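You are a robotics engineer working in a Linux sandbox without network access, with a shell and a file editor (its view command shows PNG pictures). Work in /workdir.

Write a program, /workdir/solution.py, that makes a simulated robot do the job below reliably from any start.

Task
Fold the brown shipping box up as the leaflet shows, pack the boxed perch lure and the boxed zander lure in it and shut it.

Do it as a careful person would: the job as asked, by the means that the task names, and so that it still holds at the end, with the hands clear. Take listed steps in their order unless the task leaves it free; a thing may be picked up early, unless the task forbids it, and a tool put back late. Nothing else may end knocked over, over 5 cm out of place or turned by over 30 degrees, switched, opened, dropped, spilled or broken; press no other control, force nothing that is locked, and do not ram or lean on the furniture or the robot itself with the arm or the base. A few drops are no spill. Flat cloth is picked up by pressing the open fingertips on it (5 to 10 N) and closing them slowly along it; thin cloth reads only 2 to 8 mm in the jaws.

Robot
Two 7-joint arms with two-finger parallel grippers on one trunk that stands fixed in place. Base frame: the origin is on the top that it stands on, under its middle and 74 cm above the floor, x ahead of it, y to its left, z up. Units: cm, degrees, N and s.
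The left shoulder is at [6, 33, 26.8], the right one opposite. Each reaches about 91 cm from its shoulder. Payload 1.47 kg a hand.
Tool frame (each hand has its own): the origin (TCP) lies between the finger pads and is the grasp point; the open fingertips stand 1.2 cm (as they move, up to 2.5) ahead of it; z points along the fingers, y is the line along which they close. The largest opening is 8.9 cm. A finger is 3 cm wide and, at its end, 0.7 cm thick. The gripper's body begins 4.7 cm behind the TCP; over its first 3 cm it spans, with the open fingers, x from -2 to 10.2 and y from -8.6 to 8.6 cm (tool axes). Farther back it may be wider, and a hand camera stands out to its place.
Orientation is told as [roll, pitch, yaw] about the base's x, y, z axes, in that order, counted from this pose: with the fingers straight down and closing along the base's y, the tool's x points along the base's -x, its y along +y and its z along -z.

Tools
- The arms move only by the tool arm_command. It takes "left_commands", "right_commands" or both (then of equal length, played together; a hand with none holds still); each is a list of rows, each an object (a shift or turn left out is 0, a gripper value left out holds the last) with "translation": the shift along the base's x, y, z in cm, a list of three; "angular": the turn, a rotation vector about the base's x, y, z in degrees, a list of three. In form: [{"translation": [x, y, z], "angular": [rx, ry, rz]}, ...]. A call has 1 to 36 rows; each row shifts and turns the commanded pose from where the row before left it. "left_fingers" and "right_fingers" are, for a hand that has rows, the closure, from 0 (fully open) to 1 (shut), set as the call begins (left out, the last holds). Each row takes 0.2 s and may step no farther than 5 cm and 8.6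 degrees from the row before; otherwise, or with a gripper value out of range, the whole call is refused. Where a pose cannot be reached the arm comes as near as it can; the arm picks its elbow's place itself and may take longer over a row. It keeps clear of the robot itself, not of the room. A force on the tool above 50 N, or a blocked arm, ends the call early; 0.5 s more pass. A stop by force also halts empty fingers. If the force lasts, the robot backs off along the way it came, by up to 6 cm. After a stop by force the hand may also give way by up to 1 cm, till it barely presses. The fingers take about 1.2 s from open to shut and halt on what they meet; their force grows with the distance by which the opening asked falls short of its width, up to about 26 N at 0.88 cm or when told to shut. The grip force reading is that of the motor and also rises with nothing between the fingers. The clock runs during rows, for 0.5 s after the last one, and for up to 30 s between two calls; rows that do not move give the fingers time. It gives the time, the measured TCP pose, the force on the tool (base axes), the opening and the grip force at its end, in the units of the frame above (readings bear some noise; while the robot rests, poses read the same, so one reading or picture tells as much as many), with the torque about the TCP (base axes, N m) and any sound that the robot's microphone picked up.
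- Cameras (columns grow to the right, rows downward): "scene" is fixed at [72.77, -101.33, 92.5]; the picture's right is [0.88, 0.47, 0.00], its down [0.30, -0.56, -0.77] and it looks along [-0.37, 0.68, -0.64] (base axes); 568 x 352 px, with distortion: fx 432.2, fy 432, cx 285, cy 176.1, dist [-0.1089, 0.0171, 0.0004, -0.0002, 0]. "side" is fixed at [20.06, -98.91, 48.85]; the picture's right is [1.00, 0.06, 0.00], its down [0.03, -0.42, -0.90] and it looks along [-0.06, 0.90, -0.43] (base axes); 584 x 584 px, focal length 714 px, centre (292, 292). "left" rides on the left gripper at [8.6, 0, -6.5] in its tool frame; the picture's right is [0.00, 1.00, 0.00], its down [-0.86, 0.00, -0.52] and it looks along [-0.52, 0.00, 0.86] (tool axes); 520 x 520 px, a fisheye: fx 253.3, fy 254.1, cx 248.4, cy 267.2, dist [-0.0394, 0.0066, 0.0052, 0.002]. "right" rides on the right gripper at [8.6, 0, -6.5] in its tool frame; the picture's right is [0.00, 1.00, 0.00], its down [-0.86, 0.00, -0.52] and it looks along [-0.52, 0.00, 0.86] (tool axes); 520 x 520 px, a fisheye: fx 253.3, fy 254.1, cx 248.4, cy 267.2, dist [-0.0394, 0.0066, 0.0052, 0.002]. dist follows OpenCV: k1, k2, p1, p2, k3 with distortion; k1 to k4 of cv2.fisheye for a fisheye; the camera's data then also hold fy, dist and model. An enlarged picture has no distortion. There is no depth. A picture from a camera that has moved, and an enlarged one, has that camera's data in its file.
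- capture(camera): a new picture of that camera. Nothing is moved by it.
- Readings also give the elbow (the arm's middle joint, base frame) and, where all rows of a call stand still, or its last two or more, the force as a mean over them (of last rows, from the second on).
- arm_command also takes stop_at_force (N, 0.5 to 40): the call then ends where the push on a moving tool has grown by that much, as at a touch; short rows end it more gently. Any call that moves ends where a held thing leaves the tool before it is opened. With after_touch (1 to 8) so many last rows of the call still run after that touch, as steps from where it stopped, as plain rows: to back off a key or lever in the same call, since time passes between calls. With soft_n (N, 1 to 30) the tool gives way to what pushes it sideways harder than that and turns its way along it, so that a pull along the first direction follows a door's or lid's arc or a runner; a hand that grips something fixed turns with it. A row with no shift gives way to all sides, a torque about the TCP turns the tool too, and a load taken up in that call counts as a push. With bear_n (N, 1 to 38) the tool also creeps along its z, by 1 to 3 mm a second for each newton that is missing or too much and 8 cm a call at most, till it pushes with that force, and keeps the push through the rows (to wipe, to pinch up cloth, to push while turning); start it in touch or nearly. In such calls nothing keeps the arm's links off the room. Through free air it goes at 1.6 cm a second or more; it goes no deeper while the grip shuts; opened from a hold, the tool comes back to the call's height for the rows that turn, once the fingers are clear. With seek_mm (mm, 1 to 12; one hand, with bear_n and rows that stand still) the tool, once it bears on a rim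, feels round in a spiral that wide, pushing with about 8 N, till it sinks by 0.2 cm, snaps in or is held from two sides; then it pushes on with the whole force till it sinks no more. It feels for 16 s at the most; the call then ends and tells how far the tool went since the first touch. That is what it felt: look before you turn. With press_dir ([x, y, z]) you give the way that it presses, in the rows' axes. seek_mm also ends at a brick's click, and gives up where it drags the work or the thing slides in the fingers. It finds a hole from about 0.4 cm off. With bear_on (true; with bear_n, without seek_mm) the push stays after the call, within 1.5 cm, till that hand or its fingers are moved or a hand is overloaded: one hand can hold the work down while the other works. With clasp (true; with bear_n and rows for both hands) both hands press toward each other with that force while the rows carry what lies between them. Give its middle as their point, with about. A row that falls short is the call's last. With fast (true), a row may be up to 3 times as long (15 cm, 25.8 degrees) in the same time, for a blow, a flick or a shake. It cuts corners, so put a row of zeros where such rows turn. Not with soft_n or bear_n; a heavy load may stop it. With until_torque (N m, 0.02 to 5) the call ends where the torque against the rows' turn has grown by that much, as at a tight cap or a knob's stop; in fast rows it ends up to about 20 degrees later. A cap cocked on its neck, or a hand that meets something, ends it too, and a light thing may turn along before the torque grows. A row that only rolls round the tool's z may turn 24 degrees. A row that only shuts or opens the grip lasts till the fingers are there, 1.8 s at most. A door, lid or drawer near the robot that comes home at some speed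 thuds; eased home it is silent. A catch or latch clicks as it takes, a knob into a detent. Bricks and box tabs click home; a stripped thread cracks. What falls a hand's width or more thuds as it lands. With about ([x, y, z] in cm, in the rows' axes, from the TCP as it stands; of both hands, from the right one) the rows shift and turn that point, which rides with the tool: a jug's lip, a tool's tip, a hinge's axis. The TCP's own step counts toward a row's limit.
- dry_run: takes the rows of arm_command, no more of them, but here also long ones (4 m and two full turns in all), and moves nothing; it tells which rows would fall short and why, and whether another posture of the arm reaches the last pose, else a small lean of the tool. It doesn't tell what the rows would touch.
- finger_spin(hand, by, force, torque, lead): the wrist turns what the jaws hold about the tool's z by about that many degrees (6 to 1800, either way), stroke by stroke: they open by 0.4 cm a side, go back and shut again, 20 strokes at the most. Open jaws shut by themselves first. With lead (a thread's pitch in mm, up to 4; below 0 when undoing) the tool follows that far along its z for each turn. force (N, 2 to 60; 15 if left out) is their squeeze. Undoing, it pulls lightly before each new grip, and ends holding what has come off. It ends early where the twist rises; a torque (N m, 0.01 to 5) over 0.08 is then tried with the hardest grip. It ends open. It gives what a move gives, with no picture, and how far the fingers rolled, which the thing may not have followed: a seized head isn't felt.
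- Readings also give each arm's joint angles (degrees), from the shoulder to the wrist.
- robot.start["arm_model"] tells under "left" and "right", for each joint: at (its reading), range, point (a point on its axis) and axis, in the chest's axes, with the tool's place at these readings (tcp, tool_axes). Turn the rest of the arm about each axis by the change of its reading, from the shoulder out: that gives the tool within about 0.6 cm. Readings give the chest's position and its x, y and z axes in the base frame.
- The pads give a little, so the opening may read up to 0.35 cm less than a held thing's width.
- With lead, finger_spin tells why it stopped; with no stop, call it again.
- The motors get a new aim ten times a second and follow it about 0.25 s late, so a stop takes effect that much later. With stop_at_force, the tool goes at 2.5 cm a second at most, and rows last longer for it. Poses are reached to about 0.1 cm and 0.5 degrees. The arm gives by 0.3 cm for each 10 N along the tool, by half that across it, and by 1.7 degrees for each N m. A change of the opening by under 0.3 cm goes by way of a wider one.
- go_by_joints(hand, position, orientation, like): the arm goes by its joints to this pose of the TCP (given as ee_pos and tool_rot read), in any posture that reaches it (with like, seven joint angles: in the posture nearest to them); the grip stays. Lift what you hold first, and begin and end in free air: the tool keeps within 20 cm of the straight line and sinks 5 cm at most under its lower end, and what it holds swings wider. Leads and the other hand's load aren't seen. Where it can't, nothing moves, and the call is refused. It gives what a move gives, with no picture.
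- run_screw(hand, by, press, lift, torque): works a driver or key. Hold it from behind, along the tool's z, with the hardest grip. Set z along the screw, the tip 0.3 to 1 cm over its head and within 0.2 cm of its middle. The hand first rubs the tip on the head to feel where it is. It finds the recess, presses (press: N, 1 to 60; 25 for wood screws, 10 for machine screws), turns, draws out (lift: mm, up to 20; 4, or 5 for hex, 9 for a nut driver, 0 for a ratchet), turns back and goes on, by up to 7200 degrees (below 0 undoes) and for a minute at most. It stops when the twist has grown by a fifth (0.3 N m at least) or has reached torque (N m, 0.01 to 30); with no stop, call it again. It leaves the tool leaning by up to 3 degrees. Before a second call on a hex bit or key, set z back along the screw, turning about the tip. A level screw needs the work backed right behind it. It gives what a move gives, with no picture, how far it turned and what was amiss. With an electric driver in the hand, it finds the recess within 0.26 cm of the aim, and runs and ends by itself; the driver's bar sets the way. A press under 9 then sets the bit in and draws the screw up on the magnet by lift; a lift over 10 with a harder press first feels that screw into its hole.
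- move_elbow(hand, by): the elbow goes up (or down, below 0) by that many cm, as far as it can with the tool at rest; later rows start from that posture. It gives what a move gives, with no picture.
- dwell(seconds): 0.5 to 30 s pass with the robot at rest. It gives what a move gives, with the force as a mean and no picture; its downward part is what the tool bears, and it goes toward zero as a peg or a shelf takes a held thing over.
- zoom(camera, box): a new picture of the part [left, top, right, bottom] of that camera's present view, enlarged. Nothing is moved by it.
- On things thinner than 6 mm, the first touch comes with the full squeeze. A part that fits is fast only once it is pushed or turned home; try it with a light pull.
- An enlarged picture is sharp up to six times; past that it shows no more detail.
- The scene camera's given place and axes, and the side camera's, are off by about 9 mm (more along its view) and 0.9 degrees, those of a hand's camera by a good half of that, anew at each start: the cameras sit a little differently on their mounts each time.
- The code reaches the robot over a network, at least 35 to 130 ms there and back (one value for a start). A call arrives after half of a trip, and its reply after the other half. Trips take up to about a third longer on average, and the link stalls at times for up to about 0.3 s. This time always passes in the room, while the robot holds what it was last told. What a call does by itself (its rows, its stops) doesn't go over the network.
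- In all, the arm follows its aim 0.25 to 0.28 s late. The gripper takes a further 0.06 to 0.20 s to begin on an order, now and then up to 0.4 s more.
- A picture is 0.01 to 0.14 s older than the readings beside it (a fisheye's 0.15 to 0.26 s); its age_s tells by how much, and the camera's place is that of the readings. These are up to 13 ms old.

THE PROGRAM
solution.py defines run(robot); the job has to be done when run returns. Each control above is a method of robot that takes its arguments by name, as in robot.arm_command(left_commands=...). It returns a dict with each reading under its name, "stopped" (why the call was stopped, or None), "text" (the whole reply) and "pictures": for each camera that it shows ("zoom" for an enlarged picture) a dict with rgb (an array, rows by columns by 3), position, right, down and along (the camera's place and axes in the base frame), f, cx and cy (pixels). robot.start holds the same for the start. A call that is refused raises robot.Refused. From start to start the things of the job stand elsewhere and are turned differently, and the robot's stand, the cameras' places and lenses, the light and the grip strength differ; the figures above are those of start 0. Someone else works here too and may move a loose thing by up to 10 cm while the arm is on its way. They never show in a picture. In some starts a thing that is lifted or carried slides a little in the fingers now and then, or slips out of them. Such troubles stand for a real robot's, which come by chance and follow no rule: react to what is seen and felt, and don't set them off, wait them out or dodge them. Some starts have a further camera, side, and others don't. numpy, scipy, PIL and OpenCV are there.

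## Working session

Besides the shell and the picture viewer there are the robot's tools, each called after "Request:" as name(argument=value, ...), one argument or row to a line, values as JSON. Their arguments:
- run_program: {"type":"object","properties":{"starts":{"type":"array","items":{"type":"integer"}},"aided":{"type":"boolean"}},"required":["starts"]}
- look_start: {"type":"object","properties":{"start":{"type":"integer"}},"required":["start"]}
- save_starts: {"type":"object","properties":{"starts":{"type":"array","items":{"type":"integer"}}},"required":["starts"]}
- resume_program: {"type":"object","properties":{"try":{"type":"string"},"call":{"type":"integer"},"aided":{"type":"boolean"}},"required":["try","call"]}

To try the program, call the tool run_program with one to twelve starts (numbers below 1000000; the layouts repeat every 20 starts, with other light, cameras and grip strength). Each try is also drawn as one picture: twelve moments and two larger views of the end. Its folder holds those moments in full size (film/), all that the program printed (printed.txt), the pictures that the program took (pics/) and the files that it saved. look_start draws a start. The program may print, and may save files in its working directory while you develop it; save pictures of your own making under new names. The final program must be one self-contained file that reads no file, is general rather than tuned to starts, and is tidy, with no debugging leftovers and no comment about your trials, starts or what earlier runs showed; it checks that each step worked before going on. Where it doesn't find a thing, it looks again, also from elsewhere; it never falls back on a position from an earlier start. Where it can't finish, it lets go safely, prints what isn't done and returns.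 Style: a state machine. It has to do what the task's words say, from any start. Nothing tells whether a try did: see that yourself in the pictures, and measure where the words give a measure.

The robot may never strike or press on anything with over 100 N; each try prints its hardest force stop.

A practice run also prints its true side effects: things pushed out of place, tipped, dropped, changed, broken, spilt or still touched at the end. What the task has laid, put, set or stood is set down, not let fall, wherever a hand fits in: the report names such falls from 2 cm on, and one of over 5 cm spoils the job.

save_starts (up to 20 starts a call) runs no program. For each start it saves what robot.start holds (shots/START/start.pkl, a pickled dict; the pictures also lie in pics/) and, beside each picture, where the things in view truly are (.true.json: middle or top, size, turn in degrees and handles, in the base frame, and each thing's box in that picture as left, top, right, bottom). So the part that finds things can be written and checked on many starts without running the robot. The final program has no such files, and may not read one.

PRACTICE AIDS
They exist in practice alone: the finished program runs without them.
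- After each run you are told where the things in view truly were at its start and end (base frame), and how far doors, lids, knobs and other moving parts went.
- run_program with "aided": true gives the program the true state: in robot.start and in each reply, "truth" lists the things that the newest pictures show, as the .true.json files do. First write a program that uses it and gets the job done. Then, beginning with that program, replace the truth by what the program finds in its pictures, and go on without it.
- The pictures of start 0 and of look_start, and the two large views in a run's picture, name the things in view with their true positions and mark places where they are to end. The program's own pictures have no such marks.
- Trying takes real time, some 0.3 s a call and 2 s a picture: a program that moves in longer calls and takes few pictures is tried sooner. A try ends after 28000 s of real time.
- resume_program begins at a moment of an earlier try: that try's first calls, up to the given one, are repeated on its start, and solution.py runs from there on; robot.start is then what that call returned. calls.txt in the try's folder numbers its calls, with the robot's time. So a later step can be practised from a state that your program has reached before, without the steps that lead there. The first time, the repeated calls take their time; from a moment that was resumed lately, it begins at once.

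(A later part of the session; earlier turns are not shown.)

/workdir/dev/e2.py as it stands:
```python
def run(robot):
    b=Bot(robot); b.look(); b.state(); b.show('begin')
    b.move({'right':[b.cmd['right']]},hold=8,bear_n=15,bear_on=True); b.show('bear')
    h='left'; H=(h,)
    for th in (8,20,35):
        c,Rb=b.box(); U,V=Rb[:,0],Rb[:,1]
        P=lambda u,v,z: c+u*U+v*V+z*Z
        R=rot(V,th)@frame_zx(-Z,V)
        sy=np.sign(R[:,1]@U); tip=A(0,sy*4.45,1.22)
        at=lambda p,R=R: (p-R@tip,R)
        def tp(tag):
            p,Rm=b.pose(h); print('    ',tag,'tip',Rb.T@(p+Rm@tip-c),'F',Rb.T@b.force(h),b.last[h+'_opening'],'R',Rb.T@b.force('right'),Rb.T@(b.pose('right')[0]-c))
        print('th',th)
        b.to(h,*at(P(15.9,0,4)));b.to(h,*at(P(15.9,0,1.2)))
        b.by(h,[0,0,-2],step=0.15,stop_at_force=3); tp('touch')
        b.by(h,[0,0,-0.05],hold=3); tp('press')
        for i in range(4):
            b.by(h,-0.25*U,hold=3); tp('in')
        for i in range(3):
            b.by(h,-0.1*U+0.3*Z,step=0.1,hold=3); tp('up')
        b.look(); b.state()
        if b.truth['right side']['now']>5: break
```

View /workdir/start0/pics/000_scene.png

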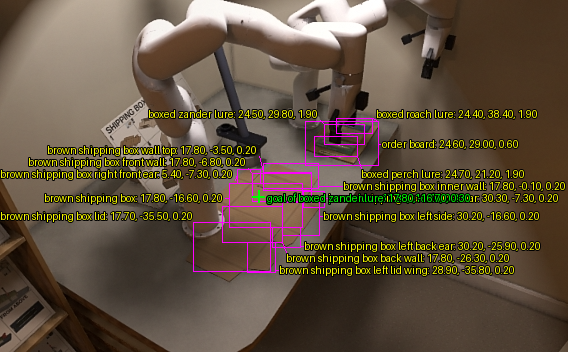

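```bash
cd /workdir; cat dev/f3.py; echo -----; cat dev/f5.py; echo ----; cat dev/e13.py dev/e14.py | head -80; ls runs
```

```text
def hold3(w,h,u,v,R,n=22,top=12):
    b=w.b; tip=A(0,0,2.42); p=w.P(u,v,0.3)-R@tip; up=-R[:,2]/-R[2,2]
    b.goto(h,p+top*up,R); b.move({h:[(p+0.8*up,R)]},fingers={h:1},hold=2)
    b.move({h:[b.cmd[h]]},hold=8,bear_n=n,bear_on=True,press_dir=[0,0,-1]); w.log('hold',h,tip)
def front3(b,w,snap=lambda t:None,u=4.5,push=6):
    h='left'; g='right'
    hold3(w,g,-1.5,3.2,rot(w.V,-8)@rot(w.U,-12)@frame_zx(-Z,w.V))
    O=-w.V; H=w.P(u,-6.65,0); L=12.75+(0.28 if 2<abs(u)<8.4 else 0)
    R=frame_zx(-Z,O); tip=A(0,0,2.42)-1.55*R.T@O
    at=lambda r,z:(H+O*r+Z*z-R@tip,R)
    cur=lambda:((b.cmd[h][0]+R@tip-H)@O,(b.cmd[h][0]+R@tip)[2])
    def st(t): w.log(t,h,tip); b.look(); b.state(); snap(t)
    b.goto(h,*at(L+1.5,10)); b.move({h:[at(L+0.8,0.6)]},fingers={h:1},hold=2)
    b.move({h:[at(L+0.8,-0.3)]},step=0.1,stop_at_force=2); w.log('down',h,tip)
    b.move({h:[at(L-0.1,cur()[1]-0.03)]},step=0.2,hold=2); w.log('edge',h,tip)
    for i in range(4):
        f=b.force(h)@O
        if f>push: break
        b.by(h,-O*np.clip((push+2-f)/25,0.1,0.4),step=0.2,hold=2); w.log('edge',h,tip)
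    r=cur()[0]; arc=lambda a,r:at(r*cs(a)[0],0.05+r*cs(a)[1])
    b.move({h:[arc(a,r) for a in np.r_[1:11:1.,11.5:23:1.5]]},hold=2); st('a22')
    b.move({h:[arc(a,r) for a in np.r_[24:57:2.]]},hold=2); st('a56')
    return at,st
def roll3(b,w,at,st,h='left'):
    b.move({h:[at(6.3,9.8),at(4.5,9.5),at(3,10),at(0.1,10)]},step=0.6,hold=2); st('up')
    arc=lambda a,r=4:at(-0.7-r*cs(a)[1]+0.15*cs(a)[0],6.25+r*cs(a)[0]+0.15*cs(a)[1])
    for a0,a1 in((0,45),(45,70),(70,90),(90,105),(105,120),(120,150),(150,170),(170,180),(180,185)):
        r=b.move({h:[arc(a) for a in np.linspace(a0,a1,5)[1:]]},step=0.5,hold=2,stop_at_force=20); st(f'r{a1}')
        if r['stopped']: break
    b.move({h:[at(-2.5,2.5),at(-2.5,9)]},step=1); b.note(b.r.dwell(seconds=2)); st('free')

def nudge(w,h,sg):
    b=w.b; O=sg*w.U; R=frame_zx(-Z,O); tip=A(0,0,2.42)-1.55*R.T@O
    at=lambda r,z:(w.P(sg*(9.4+r),0,z)-R@tip,R)
    b.goto(h,*at(2.5,10)); b.move({h:[at(2.5,4),at(-0.3,4)]},step=1,fingers={h:1},hold=6); w.log('nudge',h,tip); b.look(); b.state()
    b.move({h:[at(2,4),at(2,12)]},step=1.5)
-----
def catch(w,h,hinge,out,L,push):
    b=w.b; O=w.D(*out,0); H=w.P(*hinge,0)
    R=frame_zx(-Z,O); tip=A(0,0,2.42)-1.55*R.T@O
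    def at(r,z,lean=0):
        Q=rot(np.cross(Z,O),lean)@R
        return H+O*r+Z*z-Q@tip,Q
    cur=lambda:((b.cmd[h][0]+R@tip-H)@O,(b.cmd[h][0]+R@tip)[2])
    def st(t): w.log(t,h,tip); b.look(); b.state()
    b.goto(h,*at(L+1.5,10)); b.move({h:[at(L+0.8,0.6)]},fingers={h:1},hold=2)
    b.move({h:[at(L+0.8,-0.9)]},step=0.1,stop_at_force=2); w.log('down',h,tip); z0=cur()[1]
    b.move({h:[at(L-0.2,z0-0.03)]},step=0.2,hold=2); w.log('edge',h,tip)
    for i in range(4):
        f=b.force(h)@O
        if f>push-1.5: break
        b.by(h,-O*np.clip((push-f)/25,0.1,0.5),step=0.2,hold=2); w.log('edge',h,tip)
    r=cur()[0]
    return at,st,lambda a,d=0:at((r+d)*cs(a)[0]+0.15*cs(a)[1],z0+0.15+(r+d)*cs(a)[1]-0.15*cs(a)[0])
def lift5(w,h,hinge,out,L,top,dwell=4,push=12):
    b=w.b; at,st,arc=catch(w,h,hinge,out,L,push); r2=0.7*L
    b.move({h:[arc(a) for a in np.r_[2:25:2.]]},hold=2); st('a24')
    b.move({h:[arc(a,0.25*(a-24)/32) for a in np.r_[27:57:3.]]},hold=2); st('a56')
    arc=lambda a,l=0:at(r2*cs(a)[0]+0.15*cs(a)[1],0.15+r2*cs(a)[1]-0.15*cs(a)[0],l)
    b.move({h:[at(0.45*L,0.72*L),at(0.25*L,r2),arc(90)]+[arc(a,8*(a-90)/(top-90)) for a in np.linspace(100,top,7)]},step=0.6)
    b.note(b.r.dwell(seconds=dwell)); st('top')
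    b.move({h:[arc(a) for a in np.linspace(top-10,80,6)]+[at(2.5,5),at(2.5,10)]},step=1.5); st('rel')
def back5(w,h,lid=45):
    b=w.b; at,st,arc=catch(w,h,(0,6.65),(0,1),18.55,7)
    d=lambda a:-0.5*min(a,45)/45
    b.move({h:[arc(a,d(a)) for a in np.r_[1:11:1.,11.5:26:1.5]]},hold=2); st('a25')
    b.move({h:[arc(a,d(a)) for a in np.r_[27:42:2.]]},hold=2); st('a41')
    b.move({h:[arc(a,d(a)) for a in np.r_[43:60:2.]]},hold=2); st('a59')
    b.move({h:[at(8,14.3),at(5,14.3),at(2,14.5)]},step=0.8,hold=2); st('a80')
    b.move({h:[at(-0.3,14.5)]},step=0.8,hold=2); st('a90')
    b.note(b.r.dwell(seconds=4)); st('dw')
    b.move({h:[at(6,14),at(14,12),at(14,24)]},step=2,hold=2); st('rel')
----
def run(robot):
    b=Bot(robot); w=Work(b); h='left'; g='right'
    O=-w.V; H=w.P(1,-6.65,0); R=frame_zx(-Z,O); tip=A(0,0,2.42)+1.55*R.T@O
    at=lambda r,z:(H+O*r+Z*z-R@tip,R)
    def st(t): w.log(t,h,tip); b.look(); b.state()
    arc=lambda a,r=4:at(-0.7-r*cs(a)[1]+0.15*cs(a)[0],6.25+r*cs(a)[0]+0.15*cs(a)[1])
    b.move({h:[arc(90,3),arc(105,3.5),arc(120,4.2)]},step=0.4,hold=2,stop_at_force=20); st('r120')
    b.move({h:[arc(135,4.8),arc(150,5.3)]},step=0.4,hold=2,stop_at_force=20); st('r150')
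    b.note(b.r.dwell(seconds=2)); st('dw')
    for r,z in((-2.8,1.3),(-2.4,1.4),(-2.0,1.6),(-1.6,1.9),(-1.2,2.2),(-0.8,2.4),(-0.5,2.4)):
        q=b.move({h:[at(r,z)]},step=0.15,hold=2,stop_at_force=25); st(f'p{r}')
        if q['stopped']: break
    b.move({h:[at(-4,2.5),at(-4,9)]},step=1); b.note(b.r.dwell(seconds=2)); st('free')
def run(robot):
    b=Bot(robot); w=Work(b); h='left'; g='right'
    O=-w.V; H=w.P(1,-6.65,0); R=frame_zx(-Z,O); tip=A(0,0,2.42)+1.55*R.T@O
    at=lambda r,z:(H+O*r+Z*z-R@tip,R)
    def st(t): w.log(t,h,tip); b.look(); b.state()
    for r,z in((-1.4,.8),(-1.1,.8),(-0.8,.9),(-0.5,1),(-0.2,1.1),(0.1,1.2)):
        q=b.move({h:[at(r,z)]},step=0.2,hold=2); st(f'p{r}')
        if q['stopped']: break
    b.move({h:[at(-3,2.5),at(-3,12)]},step=1); b.note(b.r.dwell(seconds=2)); st('free')
    w.rise(g,18); b.to(h,w.P(10,-14,22)); b.note(b.r.dwell(seconds=5)); st('end')
002_start5
003_start5
004_start0
005_start0
006_start15
007_start15
008_start15
009_start15
010_start15
011_start15
012_start15
013_start15
014_start15
015_start15
016_start15
017_start15
018_start15
019_start15
020_start15
021_start15
022_start15
023_start15
024_start15
025_start15
026_start15
027_start15
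028_start15
029_start15
030_start15
031_start15
032_start15
033_start15
034_start15
035_start15
036_start15
037_start15
038_start15
039_start15
040_start15
041_start1
041_start10
041_start13
041_start18
041_start4
041_start5
042_start17
043_start0
043_start1
043_start2
043_start3
043_start4
043_start5
043_start6
043_start7
043_start8
043_start9
044_start10
044_start11
044_start12
044_start13
044_start14
044_start15
044_start16
044_start17
044_start18
044_start19
```

```bash
cd /workdir; cat dev/sim.py | head -150; cat runs/037_start15/printed.txt | tail -30
```

```text
import numpy as np, mujoco, math, cv2
from scipy.spatial.transform import Rotation as Rot
from scipy.spatial import ConvexHull
R0=np.diag([-1.,1.,-1.])
def rect(a,b,c,d): return [(a,c),(b,c),(b,d),(a,d)]
def mir(P,su=1,sv=1): return [(su*u,sv*v) for u,v in P]
EAR=[(9.7,6.3),(15.4,6.3),(15.4,10.8),(14.55,12.3),(9.7,12.3)]
WING=[(8.97,13.35),(10.2,13.6),(11.5,14.6),(12.8,16.2),(13.7,17.8),(14.25,19.5),(14.25,22.2),(8.97,24.3)]
PAN={'base':(None,None,None,0,rect(-9.4,9.4,-6.65,6.65))}
for n,s in(('right',1),('left',-1)):
    PAN[n+' side']=('base',(s*9.4,0),(0,-s),12.6,mir(rect(9.4,15.5,-6.3,6.3),s))
    for m,t in(('back',1),('front',-1)): PAN[f'{n} {m} ear']=(n+' side',(s*12,t*6.3),(t,0),5.7,mir(EAR,s,t))
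PAN['front wall']=('base',(0,-6.65),(-1,0),19,rect(-9.5,9.5,-12.75,-6.65))
PAN['wall top']=('front wall',(0,-12.75),(-1,0),18.2,rect(-9.1,9.1,-13.45,-12.75))
PAN['inner wall']=('wall top',(0,-13.45),(-1,0),18.2,rect(-9,9,-19.35,-13.45))
PAN['back wall']=('base',(0,6.65),(1,0),19,rect(-9.5,9.5,6.65,12.75))
PAN['lid']=('back wall',(0,12.75),(1,0),18,rect(-8.97,8.97,12.75,25))
PAN['lid flap']=('lid',(0,25),(1,0),16.6,[(-8.3,25),(8.3,25),(7.3,30.2),(-7.3,30.2)])
for n,s in(('right',1),('left',-1)): PAN[n+' lid wing']=('lid',(s*8.97,19),(0,-s),11,mir(WING,s))
def tip_ahead(o):
    a=math.acos((o/2-0.9)/5.5)-math.atan2(4.2039,3.5465)
    return 3.5465*math.sin(a)+4.2039*math.cos(a)-2.99
def f(v): return ' '.join('%.6f'%x for x in np.ravel(v))
def build(box,mu_f,mu_c,kk,lures):
    meshes=[]
    def mesh(V,extra=''):
        V=np.array(V,float)
        if len(V)==8 and all(len(set(V[:,i]))==2 for i in range(3)): return f'<geom type="box" pos="{f(V.mean(0)/100)}" size="{f(np.ptp(V,axis=0)/200)}" {extra}/>'
        meshes.append(f'<mesh name="m{len(meshes)}" vertex="{f(np.array(V)/100)}"/>'); return f'<geom type="mesh" mesh="m{len(meshes)-1}" {extra}/>'
    def body(n):
        par,pv,ax,L,P=PAN[n]; s=f'<body name="{n}"'
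        if par is None:
            a=math.radians(box[2])/2; s+=f' pos="{box[0]/100} {box[1]/100} 0.0015" quat="{math.cos(a)} 0 0 {math.sin(a)}"><joint type="free" name="box" armature="0.002"/>'
        else:
            k=kk*L/12.6*57.3
            s+=f'><joint name="{n}" pos="{pv[0]/100} {pv[1]/100} 0" axis="{ax[0]} {ax[1]} 0" stiffness="{k}" damping="{k*0.03}" frictionloss="{k*math.radians(8)}" armature="2e-4" solreffriction="0.004 1" solimpfriction="0.999 0.9999 0.001" range="-178 178"/>'
        s+=mesh([(u,v,z) for u,v in P for z in(-.15,.15)],f'density="170" friction="{mu_c}"')
        return s+''.join(body(c) for c in PAN if PAN[c][0]==n)+'</body>'
    def cub(x0,x1,y0,y1,z0,z1): return [(x,y,z) for x in(x0,x1) for y in(y0,y1) for z in(z0,z1)]
    def hand(h):
        G=f'priority="1" friction="{mu_f}" contype="2" conaffinity="1" density="1"'
        s=f'<body name="{h}" gravcomp="1"><inertial pos="0 0 0" mass="1" diaginertia=".004 .004 .004"/>'
        for i,k in enumerate((6000,6000,3500)): s+=f'<joint name="{h}{i}" type="slide" axis="{f(np.eye(3)[i])}" stiffness="{k}" damping="200"/>'
        s+=f'<joint name="{h}r" type="ball" stiffness="34" damping="1"/>'
        s+=mesh([(x*a,y*b,z) for a,b,z in((2.3,5.1,-4.7),(3.7,4.7,-15.3)) for x in(1,-1) for y in(1,-1)],G)
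        s+=mesh(cub(-3.7,3.7,-3.7,3.7,-25,-15.3),G)+mesh(cub(-5.6,-3.3,-1.3,1.3,-12,-8.3),G)+mesh(cub(7.5,10.9,-1.3,1.3,-10,-6.6),G)
        for t in(1,-1):
            s+=f'<body name="{h}f{t}" gravcomp="1"><inertial pos="0 0 0" mass=".1" diaginertia="1e-4 1e-4 1e-4"/><joint name="{h}y{t}" type="slide" axis="0 {t} 0" stiffness="6000" damping="120" range="0 .0445" solreflimit="0.004 1" solimplimit="0.99 0.999 0.001" armature="0.5"/><joint name="{h}z{t}" type="slide" axis="0 0 1" stiffness="100000" damping="400" armature="0.5"/>'
            s+=mesh(cub(-1.55,1.55,0,t*.68,-1.5,2.42),G)+mesh(cub(-.8,.8,t*.6,t*1.35,-2.2,1.65),G)
            s+=mesh([(x,t*y,z) for x in(-.8,.8) for y,z in((.3,-2),(1.4,-1.7),(5.1,-3.6),(5.1,-4.5),(.6,-4.5))],G)+'</body>'
        return s+'</body>'
    eq=''.join(f'<joint joint1="{h}y1" joint2="{h}y-1" solref="0.004 1"/>' for h in('left','right'))
    L=''.join(f'<body name="lure{i}" pos="{x/100} {y/100} .011" euler="0 0 {a}"><freejoint/><geom type="box" size=".0725 .024 .01" mass=".04" friction="0.5"/></body>' for i,(x,y,a) in enumerate(lures))
    B=body('base')+hand('left')+hand('right')+L
    return f'''<mujoco><option timestep="0.002" integrator="implicitfast" cone="elliptic" impratio="10"><flag multiccd="enable"/></option>
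<default><geom solref="0.005 1" solimp="0.98 0.995 0.001"/></default><asset>{''.join(meshes)}</asset>
<worldbody><geom type="plane" size="2 2 .1" friction="0.45"/>{B}</worldbody><equality>{eq}</equality></mujoco>'''
class Refused(Exception): pass
class Robot:
    Refused=Refused
    def __init__(s,box=(33,5,90),mu_f=0.6,mu_c=0.45,kk=0.0012,lures=(),angles=None,seed=0,noise=1):
        s.m=m=mujoco.MjModel.from_xml_string(build(box,mu_f,mu_c,kk,lures)); s.d=d=mujoco.MjData(m); m.dof_armature[:3]=0.5; mujoco.mj_setConst(m,d); s.dv={h:m.joint(h+'0').dofadr[0] for h in('left','right')}; s.qq=np.zeros(4)
        s.rng=np.random.default_rng(seed); s.noise=noise; s.frames=[]; s.every=0; s.next=0; s.maxf=0; s.locked=False; s.sound=None
        s.hn=[n for n in PAN if n!='base']; s.qa=np.array([m.joint(n).qposadr[0] for n in s.hn])
        s.cmd={'left':[np.array([45,30,30.]),R0],'right':[np.array([45,-30,30.]),R0]}
        s.want={h:8.9 for h in s.cmd}; s.op=dict(s.want); s.bear={}
        s.ad={h:m.joint(h+'0').qposadr[0] for h in s.cmd}
        for h in s.cmd: s.aim(h,*s.cmd[h],init=True); a=s.ad[h]; d.qpos[a:a+11]=m.qpos_spring[a:a+11]
        for n,(q,st) in (angles or {}).items():
            a=m.joint(n).qposadr[0]; d.qpos[a]=math.radians(q); m.qpos_spring[a]=math.radians(st)
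        mujoco.mj_forward(m,d); s.start=s.reply(); s.start['truth']=s.truth()
    def aim(s,h,p,R,init=False):
        a=s.ad[h]; q=s.m.qpos_spring; q[a:a+3]=p/100; mujoco.mju_mat2Quat(s.qq,np.ascontiguousarray(R).ravel()); q[a+3:a+7]=s.qq
        o=s.op[h] if init else s.opening(h)
        w=max(s.op[h] if s.want[h]>0 or s.op[h]>0 else -0.88,o-0.88)
        q[a+7]=q[a+9]=w/200; q[a+8]=q[a+10]=(tip_ahead(min(max(o,0),8.9))-2.42)/100
    def opening(s,h): a=s.ad[h]; return (s.d.qpos[a+7]+s.d.qpos[a+9])*100
    def force(s,h): a=s.ad[h]; v=s.dv[h]; return (s.d.qpos[a:a+3]-s.m.qpos_spring[a:a+3])*[6000,6000,3500]+200*s.d.qvel[v:v+3]
    def tick(s,aims):
        dt=0.01
        for h in s.cmd:
            s.op[h]+=np.clip(s.want[h]-s.op[h],-7.4*dt,7.4*dt); p,R=aims.get(h,s.cmd[h])
            if h in s.bear:
                b=s.bear[h]; b[2]+=np.clip((b[0]+s.force(h)@b[1])*0.15,-2,2)*dt; p=p+b[1]*b[2]
            s.aim(h,p,R)
        q=np.degrees(s.d.qpos[s.qa]); st=np.degrees(s.m.qpos_spring[s.qa]); t=0.6*np.sign(q)*np.maximum(abs(q)-15,0)
        go=(t-st)*np.sign(q)>0; go&=abs(q-st)>15
        s.m.qpos_spring[s.qa]=np.radians(np.where(go,st+(t-st)*dt/1.5,st))
        A=dict(zip(s.hn,q))
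        if not s.locked and A['front wall']>80 and A['front wall']+A['wall top']+A['inner wall']>264:
            s.locked=True; s.sound='click'
            for n in('front wall','wall top','inner wall'):
                j=s.m.joint(n); s.m.qpos_spring[j.qposadr[0]]=math.radians(90); j.stiffness[:]*=20; s.m.dof_damping[j.dofadr[0]]*=20
        mujoco.mj_step(s.m,s.d,5)
        if s.every and s.d.time>=s.next: s.snap(); s.next=s.d.time+s.every
        s.maxf=max(s.maxf,*[np.linalg.norm(s.force(h)) for h in s.cmd])
    def free(s,h):
        if h in s.bear: b=s.bear.pop(h); s.cmd[h][0]=s.cmd[h][0]+b[1]*b[2]
    def seg(s,tgt,T,stop=None,f0=None):
        n=max(1,round(T*100)); D={h:(tgt[h][0]-s.cmd[h][0],Rot.from_matrix(tgt[h][1]@s.cmd[h][1].T).as_rotvec()) for h in tgt}
        for i in range(1,n+1):
            a={h:(s.cmd[h][0]+D[h][0]*i/n,cv2.Rodrigues(D[h][1]*i/n)[0]@s.cmd[h][1]) for h in tgt}
            s.tick(a)
            for h in tgt:
                F=s.force(h)
                if np.linalg.norm(F)>50 or (stop and np.linalg.norm(F-f0[h])>stop):
                    for g in tgt: s.cmd[g]=list(a[g])
                    return 'force'
        for h in tgt: s.cmd[h]=list(tgt[h])
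    def rest(s,T):
        for i in range(round(T*100)): s.tick({})
    def reply(s,stopped=None):
        r={'clock':s.d.time,'stopped':stopped,'text':'','pictures':{}}
        if s.sound: r['text']='heard: '+s.sound; r['heard']=s.sound; s.sound=None
        for h in s.cmd:
            a=s.ad[h]; r[h+'_ee_pos']=list(s.d.qpos[a:a+3]*100)
            r[h+'_tool_rot']=list(Rot.from_matrix(Rot.from_quat(np.roll(s.d.qpos[a+3:a+7],-1)).as_matrix()@R0).as_euler('xyz',degrees=True))
            r[h+'_force']=list(s.force(h)+s.noise*s.rng.normal(0,.4,3)); r[h+'_opening']=round(s.opening(h),2)
        return r
    def arm_command(s,left_commands=None,right_commands=None,left_fingers=None,right_fingers=None,stop_at_force=None,bear_n=None,bear_on=False,press_dir=None):
        rows={h:c for h,c in(('left',left_commands),('right',right_commands)) if c}; st=None
        for h,v in(('left',left_fingers),('right',right_fingers)):
            if v is not None: s.want[h]=8.9*(1-v)
        for h in rows:
            s.free(h)
            if bear_n: s.bear[h]=[bear_n,np.array(press_dir,float) if press_dir is not None else s.cmd[h][1][:,2],0.]
        f0={h:s.force(h) for h in rows}
        for i in range(len(next(iter(rows.values())))):
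            tgt={h:(s.cmd[h][0]+rows[h][i].get('translation',0),Rot.from_rotvec(np.radians(rows[h][i].get('angular',[0,0,0]))).as_matrix()@s.cmd[h][1]) for h in rows}
            T=0.2
            if stop_at_force: T=max(T,*[np.linalg.norm(tgt[h][0]-s.cmd[h][0])/2.5 for h in rows])
            st=s.seg(tgt,T,stop_at_force,f0)
            if st: break
        s.rest(0.5)
        while any(abs(s.want[h]-s.op[h])>.01 for h in rows): s.rest(.1)
        if not bear_on:
            for h in rows: s.free(h)
        return s.reply(st)
    def go_by_joints(s,hand,position,orientation,like=None):
        s.free(hand); st=s.seg({hand:(np.array(position,float),Rot.from_euler('xyz',orientation,degrees=True).as_matrix()@R0)},1.5); s.rest(.3); return s.reply(st)
    def dwell(s,seconds): s.rest(seconds); return s.reply()
    def angles(s): return dict(zip(s.hn,np.degrees(s.d.qpos[s.qa])))
    def truth(s):
        b=s.d.body('base'); R=b.xmat.reshape(3,3)
        return [{'name':'brown shipping box','centre':[round(float(x),2) for x in b.xpos*100],'yaw':round(math.degrees(math.atan2(R[1,0],R[0,0])),1),'tilt':round(math.degrees(math.acos(min(1,R[2,2]))))}]+[{'name':'brown shipping box '+n,'now':q} for n,q in s.angles().items()]
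    def capture(s,camera): r=s.reply(); r['truth']=s.truth(); r['pictures']={camera:None}; return r
    def snap(s,tag=''):
        m,d=s.m,s.d; G=[]
        for g in range(1,m.ngeom):
            if m.geom_type[g]==7: i=m.geom_dataid[g]; V=m.mesh_vert[m.mesh_vertadr[i]:m.mesh_vertadr[i]+m.mesh_vertnum[i]]
     box [19.8, 0.2, 0.2] -91.0 0 bw=39 fw=90 iw=94 lbe=86 llw=91 ls=90 lid=-1 lf=77 rbe=88 rlw=93 rs=90 wt=85
    back box [19.8, 0.2, 0.2] -91.0 0 bw=39 fw=90 iw=94 lbe=86 llw=91 ls=90 lid=-1 lf=77 rbe=88 rlw=93 rs=90 wt=85
  [35] grip r [ 0.06 -6.31  4.93] F [-0.93  1.78 -0.1 ] o 0.98 | other F [-0.08 -1.2   1.  ] 
  [36] slid r [ 1.68 15.49  4.94] F [-0.01  0.4   0.4 ] o 0.98 | other F [-0.01  0.4  -0.3 ] 
    slid box [38.0, 4.0, 0.2] -26.0 0 bw=38 fw=90 iw=94 lbe=86 llw=91 ls=90 lid=-1 lf=77 rbe=88 rlw=92 rs=90 wt=85
  [42] hold r [ 5.16 -6.62  6.21] F [-2.54 -3.46 19.4 ] o 0.0 | other F [0.09 0.49 0.1 ] 
  [45] bw90 l [ 1.98  6.52 11.31] F [-0.76  0.19 -0.4 ] o 0.01 | other F [-3.06 -6.05 20.9 ] 
     box [38.1, 4.1, 0.2] -26.0 0 bw=90 fw=90 iw=94 lbe=90 llw=91 ls=90 lid=4 lf=77 rbe=90 rlw=92 rs=90 wt=85
  [47] l50 l [1.98 3.07 9.71] F [1.89 1.14 2.8 ] o 0.01 | other F [-0.93 -3.35 20.6 ] 
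     box [38.1, 4.2, 0.2] -25.0 0 bw=90 fw=90 iw=94 lbe=90 llw=91 ls=90 lid=49 lf=77 rbe=90 rlw=92 rs=90 wt=85
  [49] apex l [-4.1  -2.68 14.27] F [-0.09  0.18  0.5 ] o 0.01 | other F [-1.3  -4.64 19.3 ] 
     box [38.1, 4.2, 0.2] -25.0 0 bw=90 fw=90 iw=94 lbe=90 llw=91 ls=90 lid=50 lf=76 rbe=90 rlw=92 rs=90 wt=85
  [51] roof l [-4.08 -5.71 12.15] F [ 0.45  0.44 -0.1 ] o 0.01 | other F [-1.87 -4.14 18.9 ] 
     box [38.1, 4.2, 0.2] -25.0 0 bw=42 fw=90 iw=94 lbe=86 llw=91 ls=90 lid=24 lf=78 rbe=88 rlw=92 rs=90 wt=85
  [53] f(52, 95) l [-4.04 -4.89 11.13] F [0.49 0.13 0.3 ] o 0.01 | other F [-1.48 -4.95 18.6 ] 
     box [38.1, 4.2, 0.2] -25.0 0 bw=42 fw=90 iw=94 lbe=86 llw=91 ls=90 lid=24 lf=78 rbe=88 rlw=92 rs=90 wt=85
  [55] f(53, 113) l [-4.07 -4.06 10.45] F [1.03 0.17 0.8 ] o 0.01 | other F [-1.51 -3.74 19.8 ] 
     box [38.1, 4.2, 0.2] -25.0 0 bw=42 fw=90 iw=94 lbe=86 llw=91 ls=90 lid=24 lf=78 rbe=88 rlw=92 rs=90 wt=85
  [57] f(64, 112) l [-4.06 -4.76  8.37] F [-0.13  0.72  0.2 ] o 0.01 | other F [ 0.05 -3.76 19.7 ] 
     box [38.1, 4.2, 0.2] -25.0 0 bw=42 fw=90 iw=94 lbe=86 llw=91 ls=90 lid=24 lf=78 rbe=88 rlw=92 rs=90 wt=85
  [59] f(72, 104) l [-4.14 -5.42  6.79] F [0.05 0.58 0.1 ] o 0.01 | other F [-0.84 -3.97 18.9 ] 
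     box [38.1, 4.2, 0.2] -25.0 0 bw=42 fw=90 iw=94 lbe=86 llw=91 ls=90 lid=24 lf=78 rbe=88 rlw=92 rs=90 wt=85
  [61] off l [-4.04 -9.48 13.79] F [-0.99 -0.26 -0.2 ] o 0.01 | other F [-0.98 -3.7  18.8 ] 
     box [38.1, 4.2, 0.2] -25.0 0 bw=42 fw=90 iw=94 lbe=86 llw=91 ls=90 lid=24 lf=78 rbe=88 rlw=92 rs=90 wt=85
  [64] press l [-4.16 -2.98  6.17] F [-1.12  0.23 -0.7 ] o 0.01 | other F [-0.88 -3.43 17.8 ] 
     box [38.1, 4.2, 0.2] -25.0 0 bw=42 fw=90 iw=94 lbe=86 llw=91 ls=90 lid=24 lf=78 rbe=88 rlw=92 rs=90 wt=85
  [67] free l [-4.08 -3.01 14.16] F [0.55 1.16 0.6 ] o 0.01 | other F [-0.71 -3.79 21.3 ] 
     box [38.1, 4.2, 0.2] -25.0 0 bw=42 fw=90 iw=94 lbe=86 llw=91 ls=90 lid=24 lf=78 rbe=88 rlw=92 rs=90 wt=85
  [70] end l [-4.08 -3.01 14.16] F [-0.35  0.5   0.1 ] o 0.01 | other F [-0.49  0.54 -0.6 ] 
     box [38.1, 4.2, 0.2] -25.0 0 bw=42 fw=90 iw=94 lbe=86 llw=91 ls=90 lid=24 lf=78 rbe=88 rlw=92 rs=90 wt=85
```

```bash
cd /workdir; cat dev/e12.py; echo ----; cat dev/e15.py; echo ---; cat dev/e16.py; echo; cat runs/024_start15/printed.txt | tail -32; cat runs/027_start15/printed.txt | head -20
```

```text
def run(robot):
    b=Bot(robot); w=Work(b)
    b.to('left',w.P(14,-10,22))
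    nudge(w,'right',-1); b.to('right',w.P(-18,0,22)); nudge(w,'left',1); b.to('left',w.P(14,-10,22)); w.upd()
    at,st=front3(b,w,u=1.0); roll3(b,w,at,st)
----
def run(robot):
    b=Bot(robot); w=Work(b); h='left'; g='right'
    R=frame_zx(-Z,-w.V); tip=A(0,0,2.42)
    at=lambda v,z:(w.P(0,v,z)-R@tip,R)
    def st(t): w.log(t,h,tip); b.look(); b.state()
    b.move({h:[at(-5.5,12),at(-5.5,7)]},hold=2); st('over')
    for z in(6.6,6.3,6.0,5.7):
        q=b.move({h:[at(-5.5,z)]},step=0.2,hold=2); print({k:v for k,v in q.items() if not k.startswith(('left','right','pic','chest','truth','text'))}); st(f'z{z}')
    print(q['text'])
    b.move({h:[at(-5.5,12)]},hold=8); st('up')
    b.move({h:[at(-3,14)]},hold=2); p=b.look('left')
    b.note(b.r.zoom(camera='left',box=[150,200,370,420]))
---
def run(robot):
    b=Bot(robot); w=Work(b)
    b.goto('left',A(35,35,25),R0); slide(w,'right',0,-6.3,-w.U,(19,0),179)
    b.goto('right',A(30,-22,20),frame_zx(-Z,w.U))
    hold3(w,'left',-2,-1,rot(w.V,-10)@frame_zx(-Z,-w.U)); b.grip('right',1); ear(w,'right',1,1); b.to('right',w.P(14,14,14)); w.rise('left',14); w.upd('ear')
    for sg,h,g in((1,'right','left'),(-1,'left','right')):
        out=sg*w.U; hold3(w,g,-sg*3.5,19.5,rot(np.cross(Z,out),-12)@frame_zx(-Z,-out),n=26)
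        lift4(w,h,(sg*8.97,20.85),(sg,0),5.28,162); w.rise(g,14); b.to(g,b.cmd[g][0]-out*10); w.upd('wing')
    b.to('left',w.P(-20,20,18))
    hold3(w,'right',0.5,16.5,rot(w.U,18)@frame_zx(-Z,w.U),n=26)
    lift4(w,'left',(-2,25),(0,1),5.2,150); b.to('left',w.P(-10,30,18)); w.rise('right',14); w.upd('flap')

     box [33.7, 11.8, 0.1] 94.0 0 fw=90 iw=13 lbe=86 lfe=90 ls=88 rbe=-27 rfe=90 rs=88 wt=58
  [2] r120 l [ 0.79 -2.74  5.03] F [  3.54 -11.07  14.3 ] o 0.01 | other F [-6.07  4.94 20.9 ] 
     box [33.7, 11.8, 0.1] 94.0 0 fw=90 iw=14 lbe=86 lfe=90 ls=90 rbe=-27 rfe=90 rs=90 wt=97
  [4] r150 l [ 0.89 -3.23  1.93] F [ 2.47 -4.78  9.2 ] o 0.01 | other F [-6.28  4.75 21.9 ] 
     box [33.7, 11.8, 0.1] 94.0 0 fw=90 iw=50 lbe=86 lfe=90 ls=90 rbe=-27 rfe=90 rs=90 wt=98
  [6] dw l [ 0.9  -3.21  1.89] F [ 1.35 -5.01  7.3 ] o 0.01 | other F [-6.26  5.15 21.5 ] 
     box [33.7, 11.9, 0.1] 94.0 0 fw=90 iw=50 lbe=86 lfe=90 ls=90 rbe=-27 rfe=90 rs=90 wt=98
  [8] p-2.8 l [ 1.   -3.56  1.25] F [ 0.1  -2.81  4.3 ] o 0.01 | other F [-5.12  4.17 22.2 ] 
     box [33.7, 11.9, 0.1] 94.0 0 fw=90 iw=57 lbe=86 lfe=90 ls=90 rbe=-27 rfe=90 rs=90 wt=98
  [10] p-2.4 l [ 1.04 -3.85  1.14] F [-1.5   2.91  0.4 ] o 0.01 | other F [-4.53  2.62 21.6 ] 
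     box [33.7, 11.9, 0.1] 94.0 0 fw=90 iw=60 lbe=86 lfe=90 ls=90 rbe=-27 rfe=90 rs=90 wt=98
  [12] p-2.0 l [ 1.11 -4.11  1.21] F [-0.43  2.44  0.6 ] o 0.01 | other F [-4.32  1.3  21.1 ] 
     box [33.7, 11.9, 0.1] 94.0 0 fw=90 iw=62 lbe=86 lfe=90 ls=90 rbe=-27 rfe=90 rs=90 wt=97
  [14] p-1.6 l [ 1.11 -4.42  1.5 ] F [-1.13  5.29  0.3 ] o 0.01 | other F [-3.5   3.05 21.3 ] 
     box [33.8, 11.9, 0.2] 94.0 0 fw=89 iw=65 lbe=86 lfe=90 ls=90 rbe=-27 rfe=90 rs=90 wt=96
  [16] p-1.2 l [ 1.14 -4.65  1.72] F [-0.35  7.84  0.1 ] o 0.01 | other F [-4.15  0.89 22.5 ] 
     box [33.9, 11.9, 0.1] 93.0 0 fw=89 iw=65 lbe=86 lfe=90 ls=90 rbe=-27 rfe=90 rs=90 wt=96
  [18] p-0.8 l [ 1.17 -4.9   1.82] F [-0.18  8.93  0.  ] o 0.01 | other F [-2.78 -2.51 21.5 ] 
     box [34.1, 12.0, 0.2] 93.0 0 fw=89 iw=65 lbe=86 lfe=90 ls=90 rbe=-27 rfe=90 rs=90 wt=96
  [20] p-0.5 l [ 1.17 -5.11  1.96] F [-0.83 12.49  2.1 ] o 0.01 | other F [-0.8  -2.85 20.6 ] 
     box [34.3, 12.0, 0.1] 92.0 0 fw=89 iw=66 lbe=86 lfe=90 ls=90 rbe=-27 rfe=90 rs=90 wt=96
  [23] free l [ 1.09 -2.4   8.79] F [ 0.04 -0.9  -0.2 ] o 0.01 | other F [ 0.72  1.75 21.5 ] 
     box [33.9, 12.0, 0.1] 92.0 0 fw=51 iw=37 lbe=86 lfe=86 ls=89 rbe=-27 rfe=87 rs=89 wt=57
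     box [34.0, 11.6, 0.2] 91.0 0 fw=90 iw=101 lbe=86 ls=90 rbe=-27 rs=90 wt=78
  [2] over l [-0.04 -5.34  7.09] F [ 0.49 -0.81  0.3 ] o 0.0 | other F [-1.21 -0.28 -0.3 ] 
     box [34.0, 11.6, 0.2] 91.0 0 fw=90 iw=101 lbe=86 ls=90 rbe=-27 rs=90 wt=78
{'stopped': None, 'clock': 279.2}
  [4] z6.6 l [ 0.02 -5.35  6.7 ] F [-0.21 -0.3   0.3 ] o 0.0 | other F [ 0.29 -0.31 -0.5 ] 
     box [34.0, 11.6, 0.2] 91.0 0 fw=90 iw=101 lbe=86 ls=90 rbe=-27 rs=90 wt=78
{'stopped': None, 'clock': 280.8}
  [6] z6.3 l [-0.   -5.36  6.53] F [-0.08  0.9   2.3 ] o 0.0 | other F [-0.29  0.31  0.3 ] 
     box [34.0, 11.6, 0.2] 91.0 0 fw=90 iw=99 lbe=86 ls=90 rbe=-27 rs=90 wt=80
  TEXT 8 heard: click, click
{'stopped': None, 'clock': 282.2, 'heard': 'click, click'}
  [8] z6.0 l [-0.01 -5.37  6.5 ] F [2.43 1.46 9.  ] o 0.0 | other F [0.2 0.2 0.5] 
     box [34.0, 11.6, 0.2] 91.0 0 fw=90 iw=99 lbe=86 ls=90 rbe=-27 rs=90 wt=80
{'stopped': None, 'clock': 283.7}
  [10] z5.7 l [-0.04 -5.6   6.43] F [ 3.94  2.53 15.7 ] o 0.0 | other F [ 0.61  0.49 -0.2 ] 
     box [34.0, 11.6, 0.4] 91.0 2 bw=-1 fw=90 iw=94 lbe=86 ls=90 rbe=-27 rs=90 wt=85
clock: 283.7
left_ee_pos: [39.58, 11.66, 8.85]
left_tool_rot: [0.1, 0.5, -179.0]
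left_force: [-2.6, 3.9, 15.7]
```

```bash
cd /workdir; grep -n "drag" -A14 dev/e2.py | head -60; grep -n "def slide" -A18 dev/f4.py; cat dev/e19.py | head -20; grep -n "back7" dev/e*.py
```

```text
22:def slide(w,h,u,v,xdir,c,yaw,n=12):
23-    b=w.b; R=frame_zx(-Z,xdir); p=w.P(u,v,5.0)
24-    b.goto(h,p+9*Z,R); b.move({h:[(p+4*Z,R)]},fingers={h:1-3.6/8.9},hold=3); b.move({h:[(p,R)]},step=1.5)
25-    b.move({h:[(p,R)]},fingers={h:1},hold=4); w.log('grip',h)
26-    path=[]
27-    for t in np.linspace(0,1,n+1)[1:]:
28-        Q=rot(Z,yaw*t); path.append((w.c+(A(*c,0)-w.c)*t+Q@(p-w.c),Q@R))
29-    b.move({h:path},step=2,turn=6,hold=2); w.log('slid',h)
30-    b.move({h:[path[-1]]},fingers={h:1-3.6/8.9},hold=3); b.by(h,10*Z); w.upd('slid')
def run(robot):
    b=Bot(robot); w=Work(b); h='left'; g='right'; O=w.V; s=5
    R=frame_zx(-Z,O); tip=A(-1.55,0,2.42); Rg=rot(w.U,10)@frame_zx(-Z,-w.V)
    def st(t): w.log(t,h,tip); w.log(t,g,tip); b.look(); b.state(); print('      heard',b.last.get('heard'))
    def at(lid,gap=0.15):
        t=90+lid; Q=rot(np.cross(Z,O),28-lid*0.2)@R
        return w.P(0,6.65+s*cs(t)[0]+gap*cs(t)[1],6.25+s*cs(t)[1]-gap*cs(t)[0])-Q@tip,Q
    G=lambda v,z:(w.P(0,v,z)-Rg@tip,Rg)
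    def fl(lid,f,t=2.6,gap=0.15):
        a=90+lid; c=a+f
        return G(6.65+12.25*cs(a)[0]+t*cs(c)[0]+gap*cs(c)[1],6.25+12.25*cs(a)[1]+t*cs(c)[1]-gap*cs(c)[0])
    b.move({g:[G(-6,7.5),G(-8,8),G(-8,15)]},step=1.5,hold=2); st('left')
    b.move({h:[at(46)]},step=0.3); b.move({g:[fl(46,80,3.2,1.2),fl(46,86,3.2),fl(46,98,3.2),fl(46,110,3.2)]},step=0.5,hold=2); st('f110')
    for lo,hi in((46,58),(58,66),(66,73)):
        L=np.linspace(lo,hi,6)[1:]
        b.move({h:[at(a) for a in L],g:[fl(a,108,np.interp(a,[46,73],[3.2,2.5])) for a in L]},step=0.4,hold=2); st(f'l{hi}')
    b.move({g:[(b.cmd[g][0]+w.D(0,-2,1),Rg),(b.cmd[g][0]+w.D(0,-6,8),Rg)]},step=1); st('away')
    for a in(80,86,90,94):
        q=b.move({h:[at(a)]},step=0.2,hold=4); print(q.get('heard')); st(f'l{a}')
        if b.force(h)[2]>15: break
dev/e20.py:10:    back7(w,'left',-1); w.rise('right',16); w.upd('back')
dev/e21.py:10:    back7(w,'left',-1); w.rise('right',16); w.upd('back')
```

```bash
cd /workdir; cat dev/e20.py; cat dev/e2.py | head -40; cat dev/e3.py | head -40; cat runs/004_start0/printed.txt | head -40
```

```text
def run(robot):
    b=Bot(robot); w=Work(b); h='left'
    hold3(w,'right',3.0,-2.0,rot(w.V,6)@rot(w.U,6)@frame_zx(-Z,-w.V),n=22)
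    O=w.V; H=w.P(0,25,0); R=frame_zx(-Z,O); tip=A(-1.55,0,2.42); r2=3.9
    at=lambda r,z:(H+O*r+Z*z-R@tip,R)
    arc=lambda a:at(r2*cs(a)[0]+0.15*cs(a)[1],0.15+r2*cs(a)[1]-0.15*cs(a)[0])
    b.goto(h,*at(2,10)); b.move({h:[at(2,4)]+[arc(a) for a in np.linspace(90,168,9)]},step=0.8,fingers={h:1})
    b.note(b.r.dwell(seconds=4)); w.log('top',h,tip); b.look(); b.state()
    b.move({h:[arc(a) for a in np.linspace(160,80,6)]+[at(2.5,5),at(2.5,10)]},step=1.5); w.upd()
    back7(w,'left',-1); w.rise('right',16); w.upd('back')
    b.goto('left',A(40,38,32),R0)
    slide(w,'right',0,-6.3,-w.U,(31,3),40,n=6)
    shut6(w,'left','right')
def run(robot):
    b=Bot(robot); b.look(); b.state(); b.show('begin')
    b.move({'right':[b.cmd['right']]},hold=8,bear_n=15,bear_on=True); b.show('bear')
    h='left'; H=(h,)
    for th in (8,20,35):
        c,Rb=b.box(); U,V=Rb[:,0],Rb[:,1]
        P=lambda u,v,z: c+u*U+v*V+z*Z
        R=rot(V,th)@frame_zx(-Z,V)
        sy=np.sign(R[:,1]@U); tip=A(0,sy*4.45,1.22)
        at=lambda p,R=R: (p-R@tip,R)
        def tp(tag):
            p,Rm=b.pose(h); print('    ',tag,'tip',Rb.T@(p+Rm@tip-c),'F',Rb.T@b.force(h),b.last[h+'_opening'],'R',Rb.T@b.force('right'),Rb.T@(b.pose('right')[0]-c))
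        print('th',th)
        b.to(h,*at(P(15.9,0,4)));b.to(h,*at(P(15.9,0,1.2)))
        b.by(h,[0,0,-2],step=0.15,stop_at_force=3); tp('touch')
        b.by(h,[0,0,-0.05],hold=3); tp('press')
        for i in range(4):
            b.by(h,-0.25*U,hold=3); tp('in')
        for i in range(3):
            b.by(h,-0.1*U+0.3*Z,step=0.1,hold=3); tp('up')
        b.look(); b.state()
        if b.truth['right side']['now']>5: break
def run(robot):
    b=Bot(robot); b.look(); b.state(); b.show('begin')
    h='left'; H=(h,)
    c,Rb=b.box(); U,V=Rb[:,0],Rb[:,1]
    P=lambda u,v,z: c+u*U+v*V+z*Z
    R=b.cmd[h][1]
    sy=np.sign(R[:,1]@U); tip=A(0,sy*4.45,1.22)
    at=lambda p,R=R: (p-R@tip,R)
    def tp(tag):
        p,Rm=b.pose(h); b.look(); print('    ',tag,'tip',Rb.T@(p+Rm@tip-c),'F',Rb.T@b.force(h),'T',Rb.T@A(*b.last[h+'_torque']),'rs',b.truth['right side']['now'],b.truth['right back ear']['now'],b.truth['brown shipping box']['tilt'])
    arc=lambda a,r: P(9.4+r*math.cos(math.radians(a)),0,0.05+r*math.sin(math.radians(a)))
    print(b.truth['right side'])
    for a in (12,20,30):
        b.to(h,*at(arc(a,5.7)),step=0.2,hold=4); tp(f'a{a}')
    b.by(h,1.5*U,step=0.5); tp('rel')
    b.r.dwell(seconds=5); tp('rel5')
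    b.to(h,*at(arc(30,7.5)));b.to(h,*at(P(16.5,0,0.3)));b.to(h,*at(P(14.5,0,0.3)),step=0.3,hold=3);tp('under')
    b.to(h,*at(P(13.5,0,1.5)),step=0.3,hold=3);tp('under')
    b.to(h,*at(P(12.0,0,3)),step=0.3,hold=3);tp('under')
    b.to(h,*at(P(11.0,0,3)),step=0.3,hold=3);tp('under')
    b.by(h,5*U,step=0.5); tp('rel')
<class 'list'> ['stopped', 'text', 'clock', 'left_ee_pos', 'left_tool_rot', 'left_force', 'left_torque', 'left_opening', 'left_gripper_force', 'left_joint angles', 'left_elbow', 'right_ee_pos', 'right_tool_rot', 'right_force', 'right_torque', 'right_opening', 'right_gripper_force', 'right_joint angles', 'right_elbow', 'chest position', 'chest axes', 'truth', 'pictures', 'arm_model']
     box [17.8, -16.6, 0.2] 180.0 0 bw=-0 fw=-0 iw=0 lbe=0 lfe=-0 llw=0 ls=-0 lid=-0 rfe=-0 wt=0
clock: 3.0
left_ee_pos: [50.35, 34.44, 32.5]
left_tool_rot: [0.0, 0.0, -0.1]
left_force: [-0.3, -0.1, 0.1]
left_torque: [-0.01, 0.0, -0.04]
left_opening: 8.89
left_gripper_force: 0.0
left_joint angles: [70.1, 63.2, -118.8, 103.3, 55.5, 108.4, 134.0]
left_elbow: [19.02, 11.09, 42.34]
right_ee_pos: [17.8, -16.77, 5.99]
right_tool_rot: [-0.1, -0.1, 0.0]
right_force: [-0.4, -0.3, -0.5]
right_torque: [-0.04, 0.02, -0.01]
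right_opening: 8.85
right_gripper_force: 0.0
right_joint angles: [41.1, -41.8, 21.7, 181.0, 22.0, 40.9, -139.3]
right_elbow: [-7.35, -42.2, 51.98]
right joints allow a turn about the tool's z of: [10.0, -40.0]
chest position: [-0.0, 0.0, 26.8]
chest axes: [[1.0, 0.0, 0.0], [0.0, 1.0, 0.0], [0.0, 0.0, 1.0]] ['stopped', 'text', 'clock', 'left_ee_pos', 'left_tool_rot', 'left_force', 'left_torque', 'left_opening', 'left_gripper_force', 'left_joint angles', 'left_elbow', 'right_ee_pos', 'right_tool_rot', 'right_force', 'right_torque', 'right_opening', 'right_gripper_force', 'right_joint angles', 'right_elbow', "right joints allow a turn about the tool's z of", 'chest position', 'chest axes', 'truth', 'pictures'] []
[3] above: l p[50.35 34.44 32.5 ] e[0. 0. 0.] F[-0.3 -0.1  0.1] o8.89 r p[ 17.8  -16.77   5.99] e[ 0.   -0.17 -0.01] F[-0.4 -0.3 -0.5] o8.85
[4] touch: l p[50.35 34.44 32.5 ] e[0. 0. 0.] F[-0.3  0.2  0.3] o8.89 r p[ 17.78 -16.8    5.75] e[-0.02 -0.2   5.75] F[-0.6 -0.1 -1.1] o8.85
clock: 3.8
left_ee_pos: [50.35, 34.44, 32.5]
left_tool_rot: [0.0, 0.0, -0.1]
left_force: [-0.3, 0.2, 0.3]
left_torque: [0.01, 0.01, 0.0]
left_opening: 8.89
left_gripper_force: 0.1
left_joint angles: [70.1, 63.3, -118.8, 103.3, 55.5, 108.4, 134.0]
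left_elbow: [18.75, 11.01, 42.31]
right_ee_pos: [17.78, -16.8, 5.75]
right_tool_rot: [0.0, 0.0, 0.0]
right_force: [-0.6, -0.1, -1.1]
right_torque: [0.04, -0.01, 0.03]
right_opening: 8.85
right_gripper_force: 0.0
right_joint angles: [39.7, -41.4, 24.0, 181.1, 24.5, 40.4, -141.0]
```

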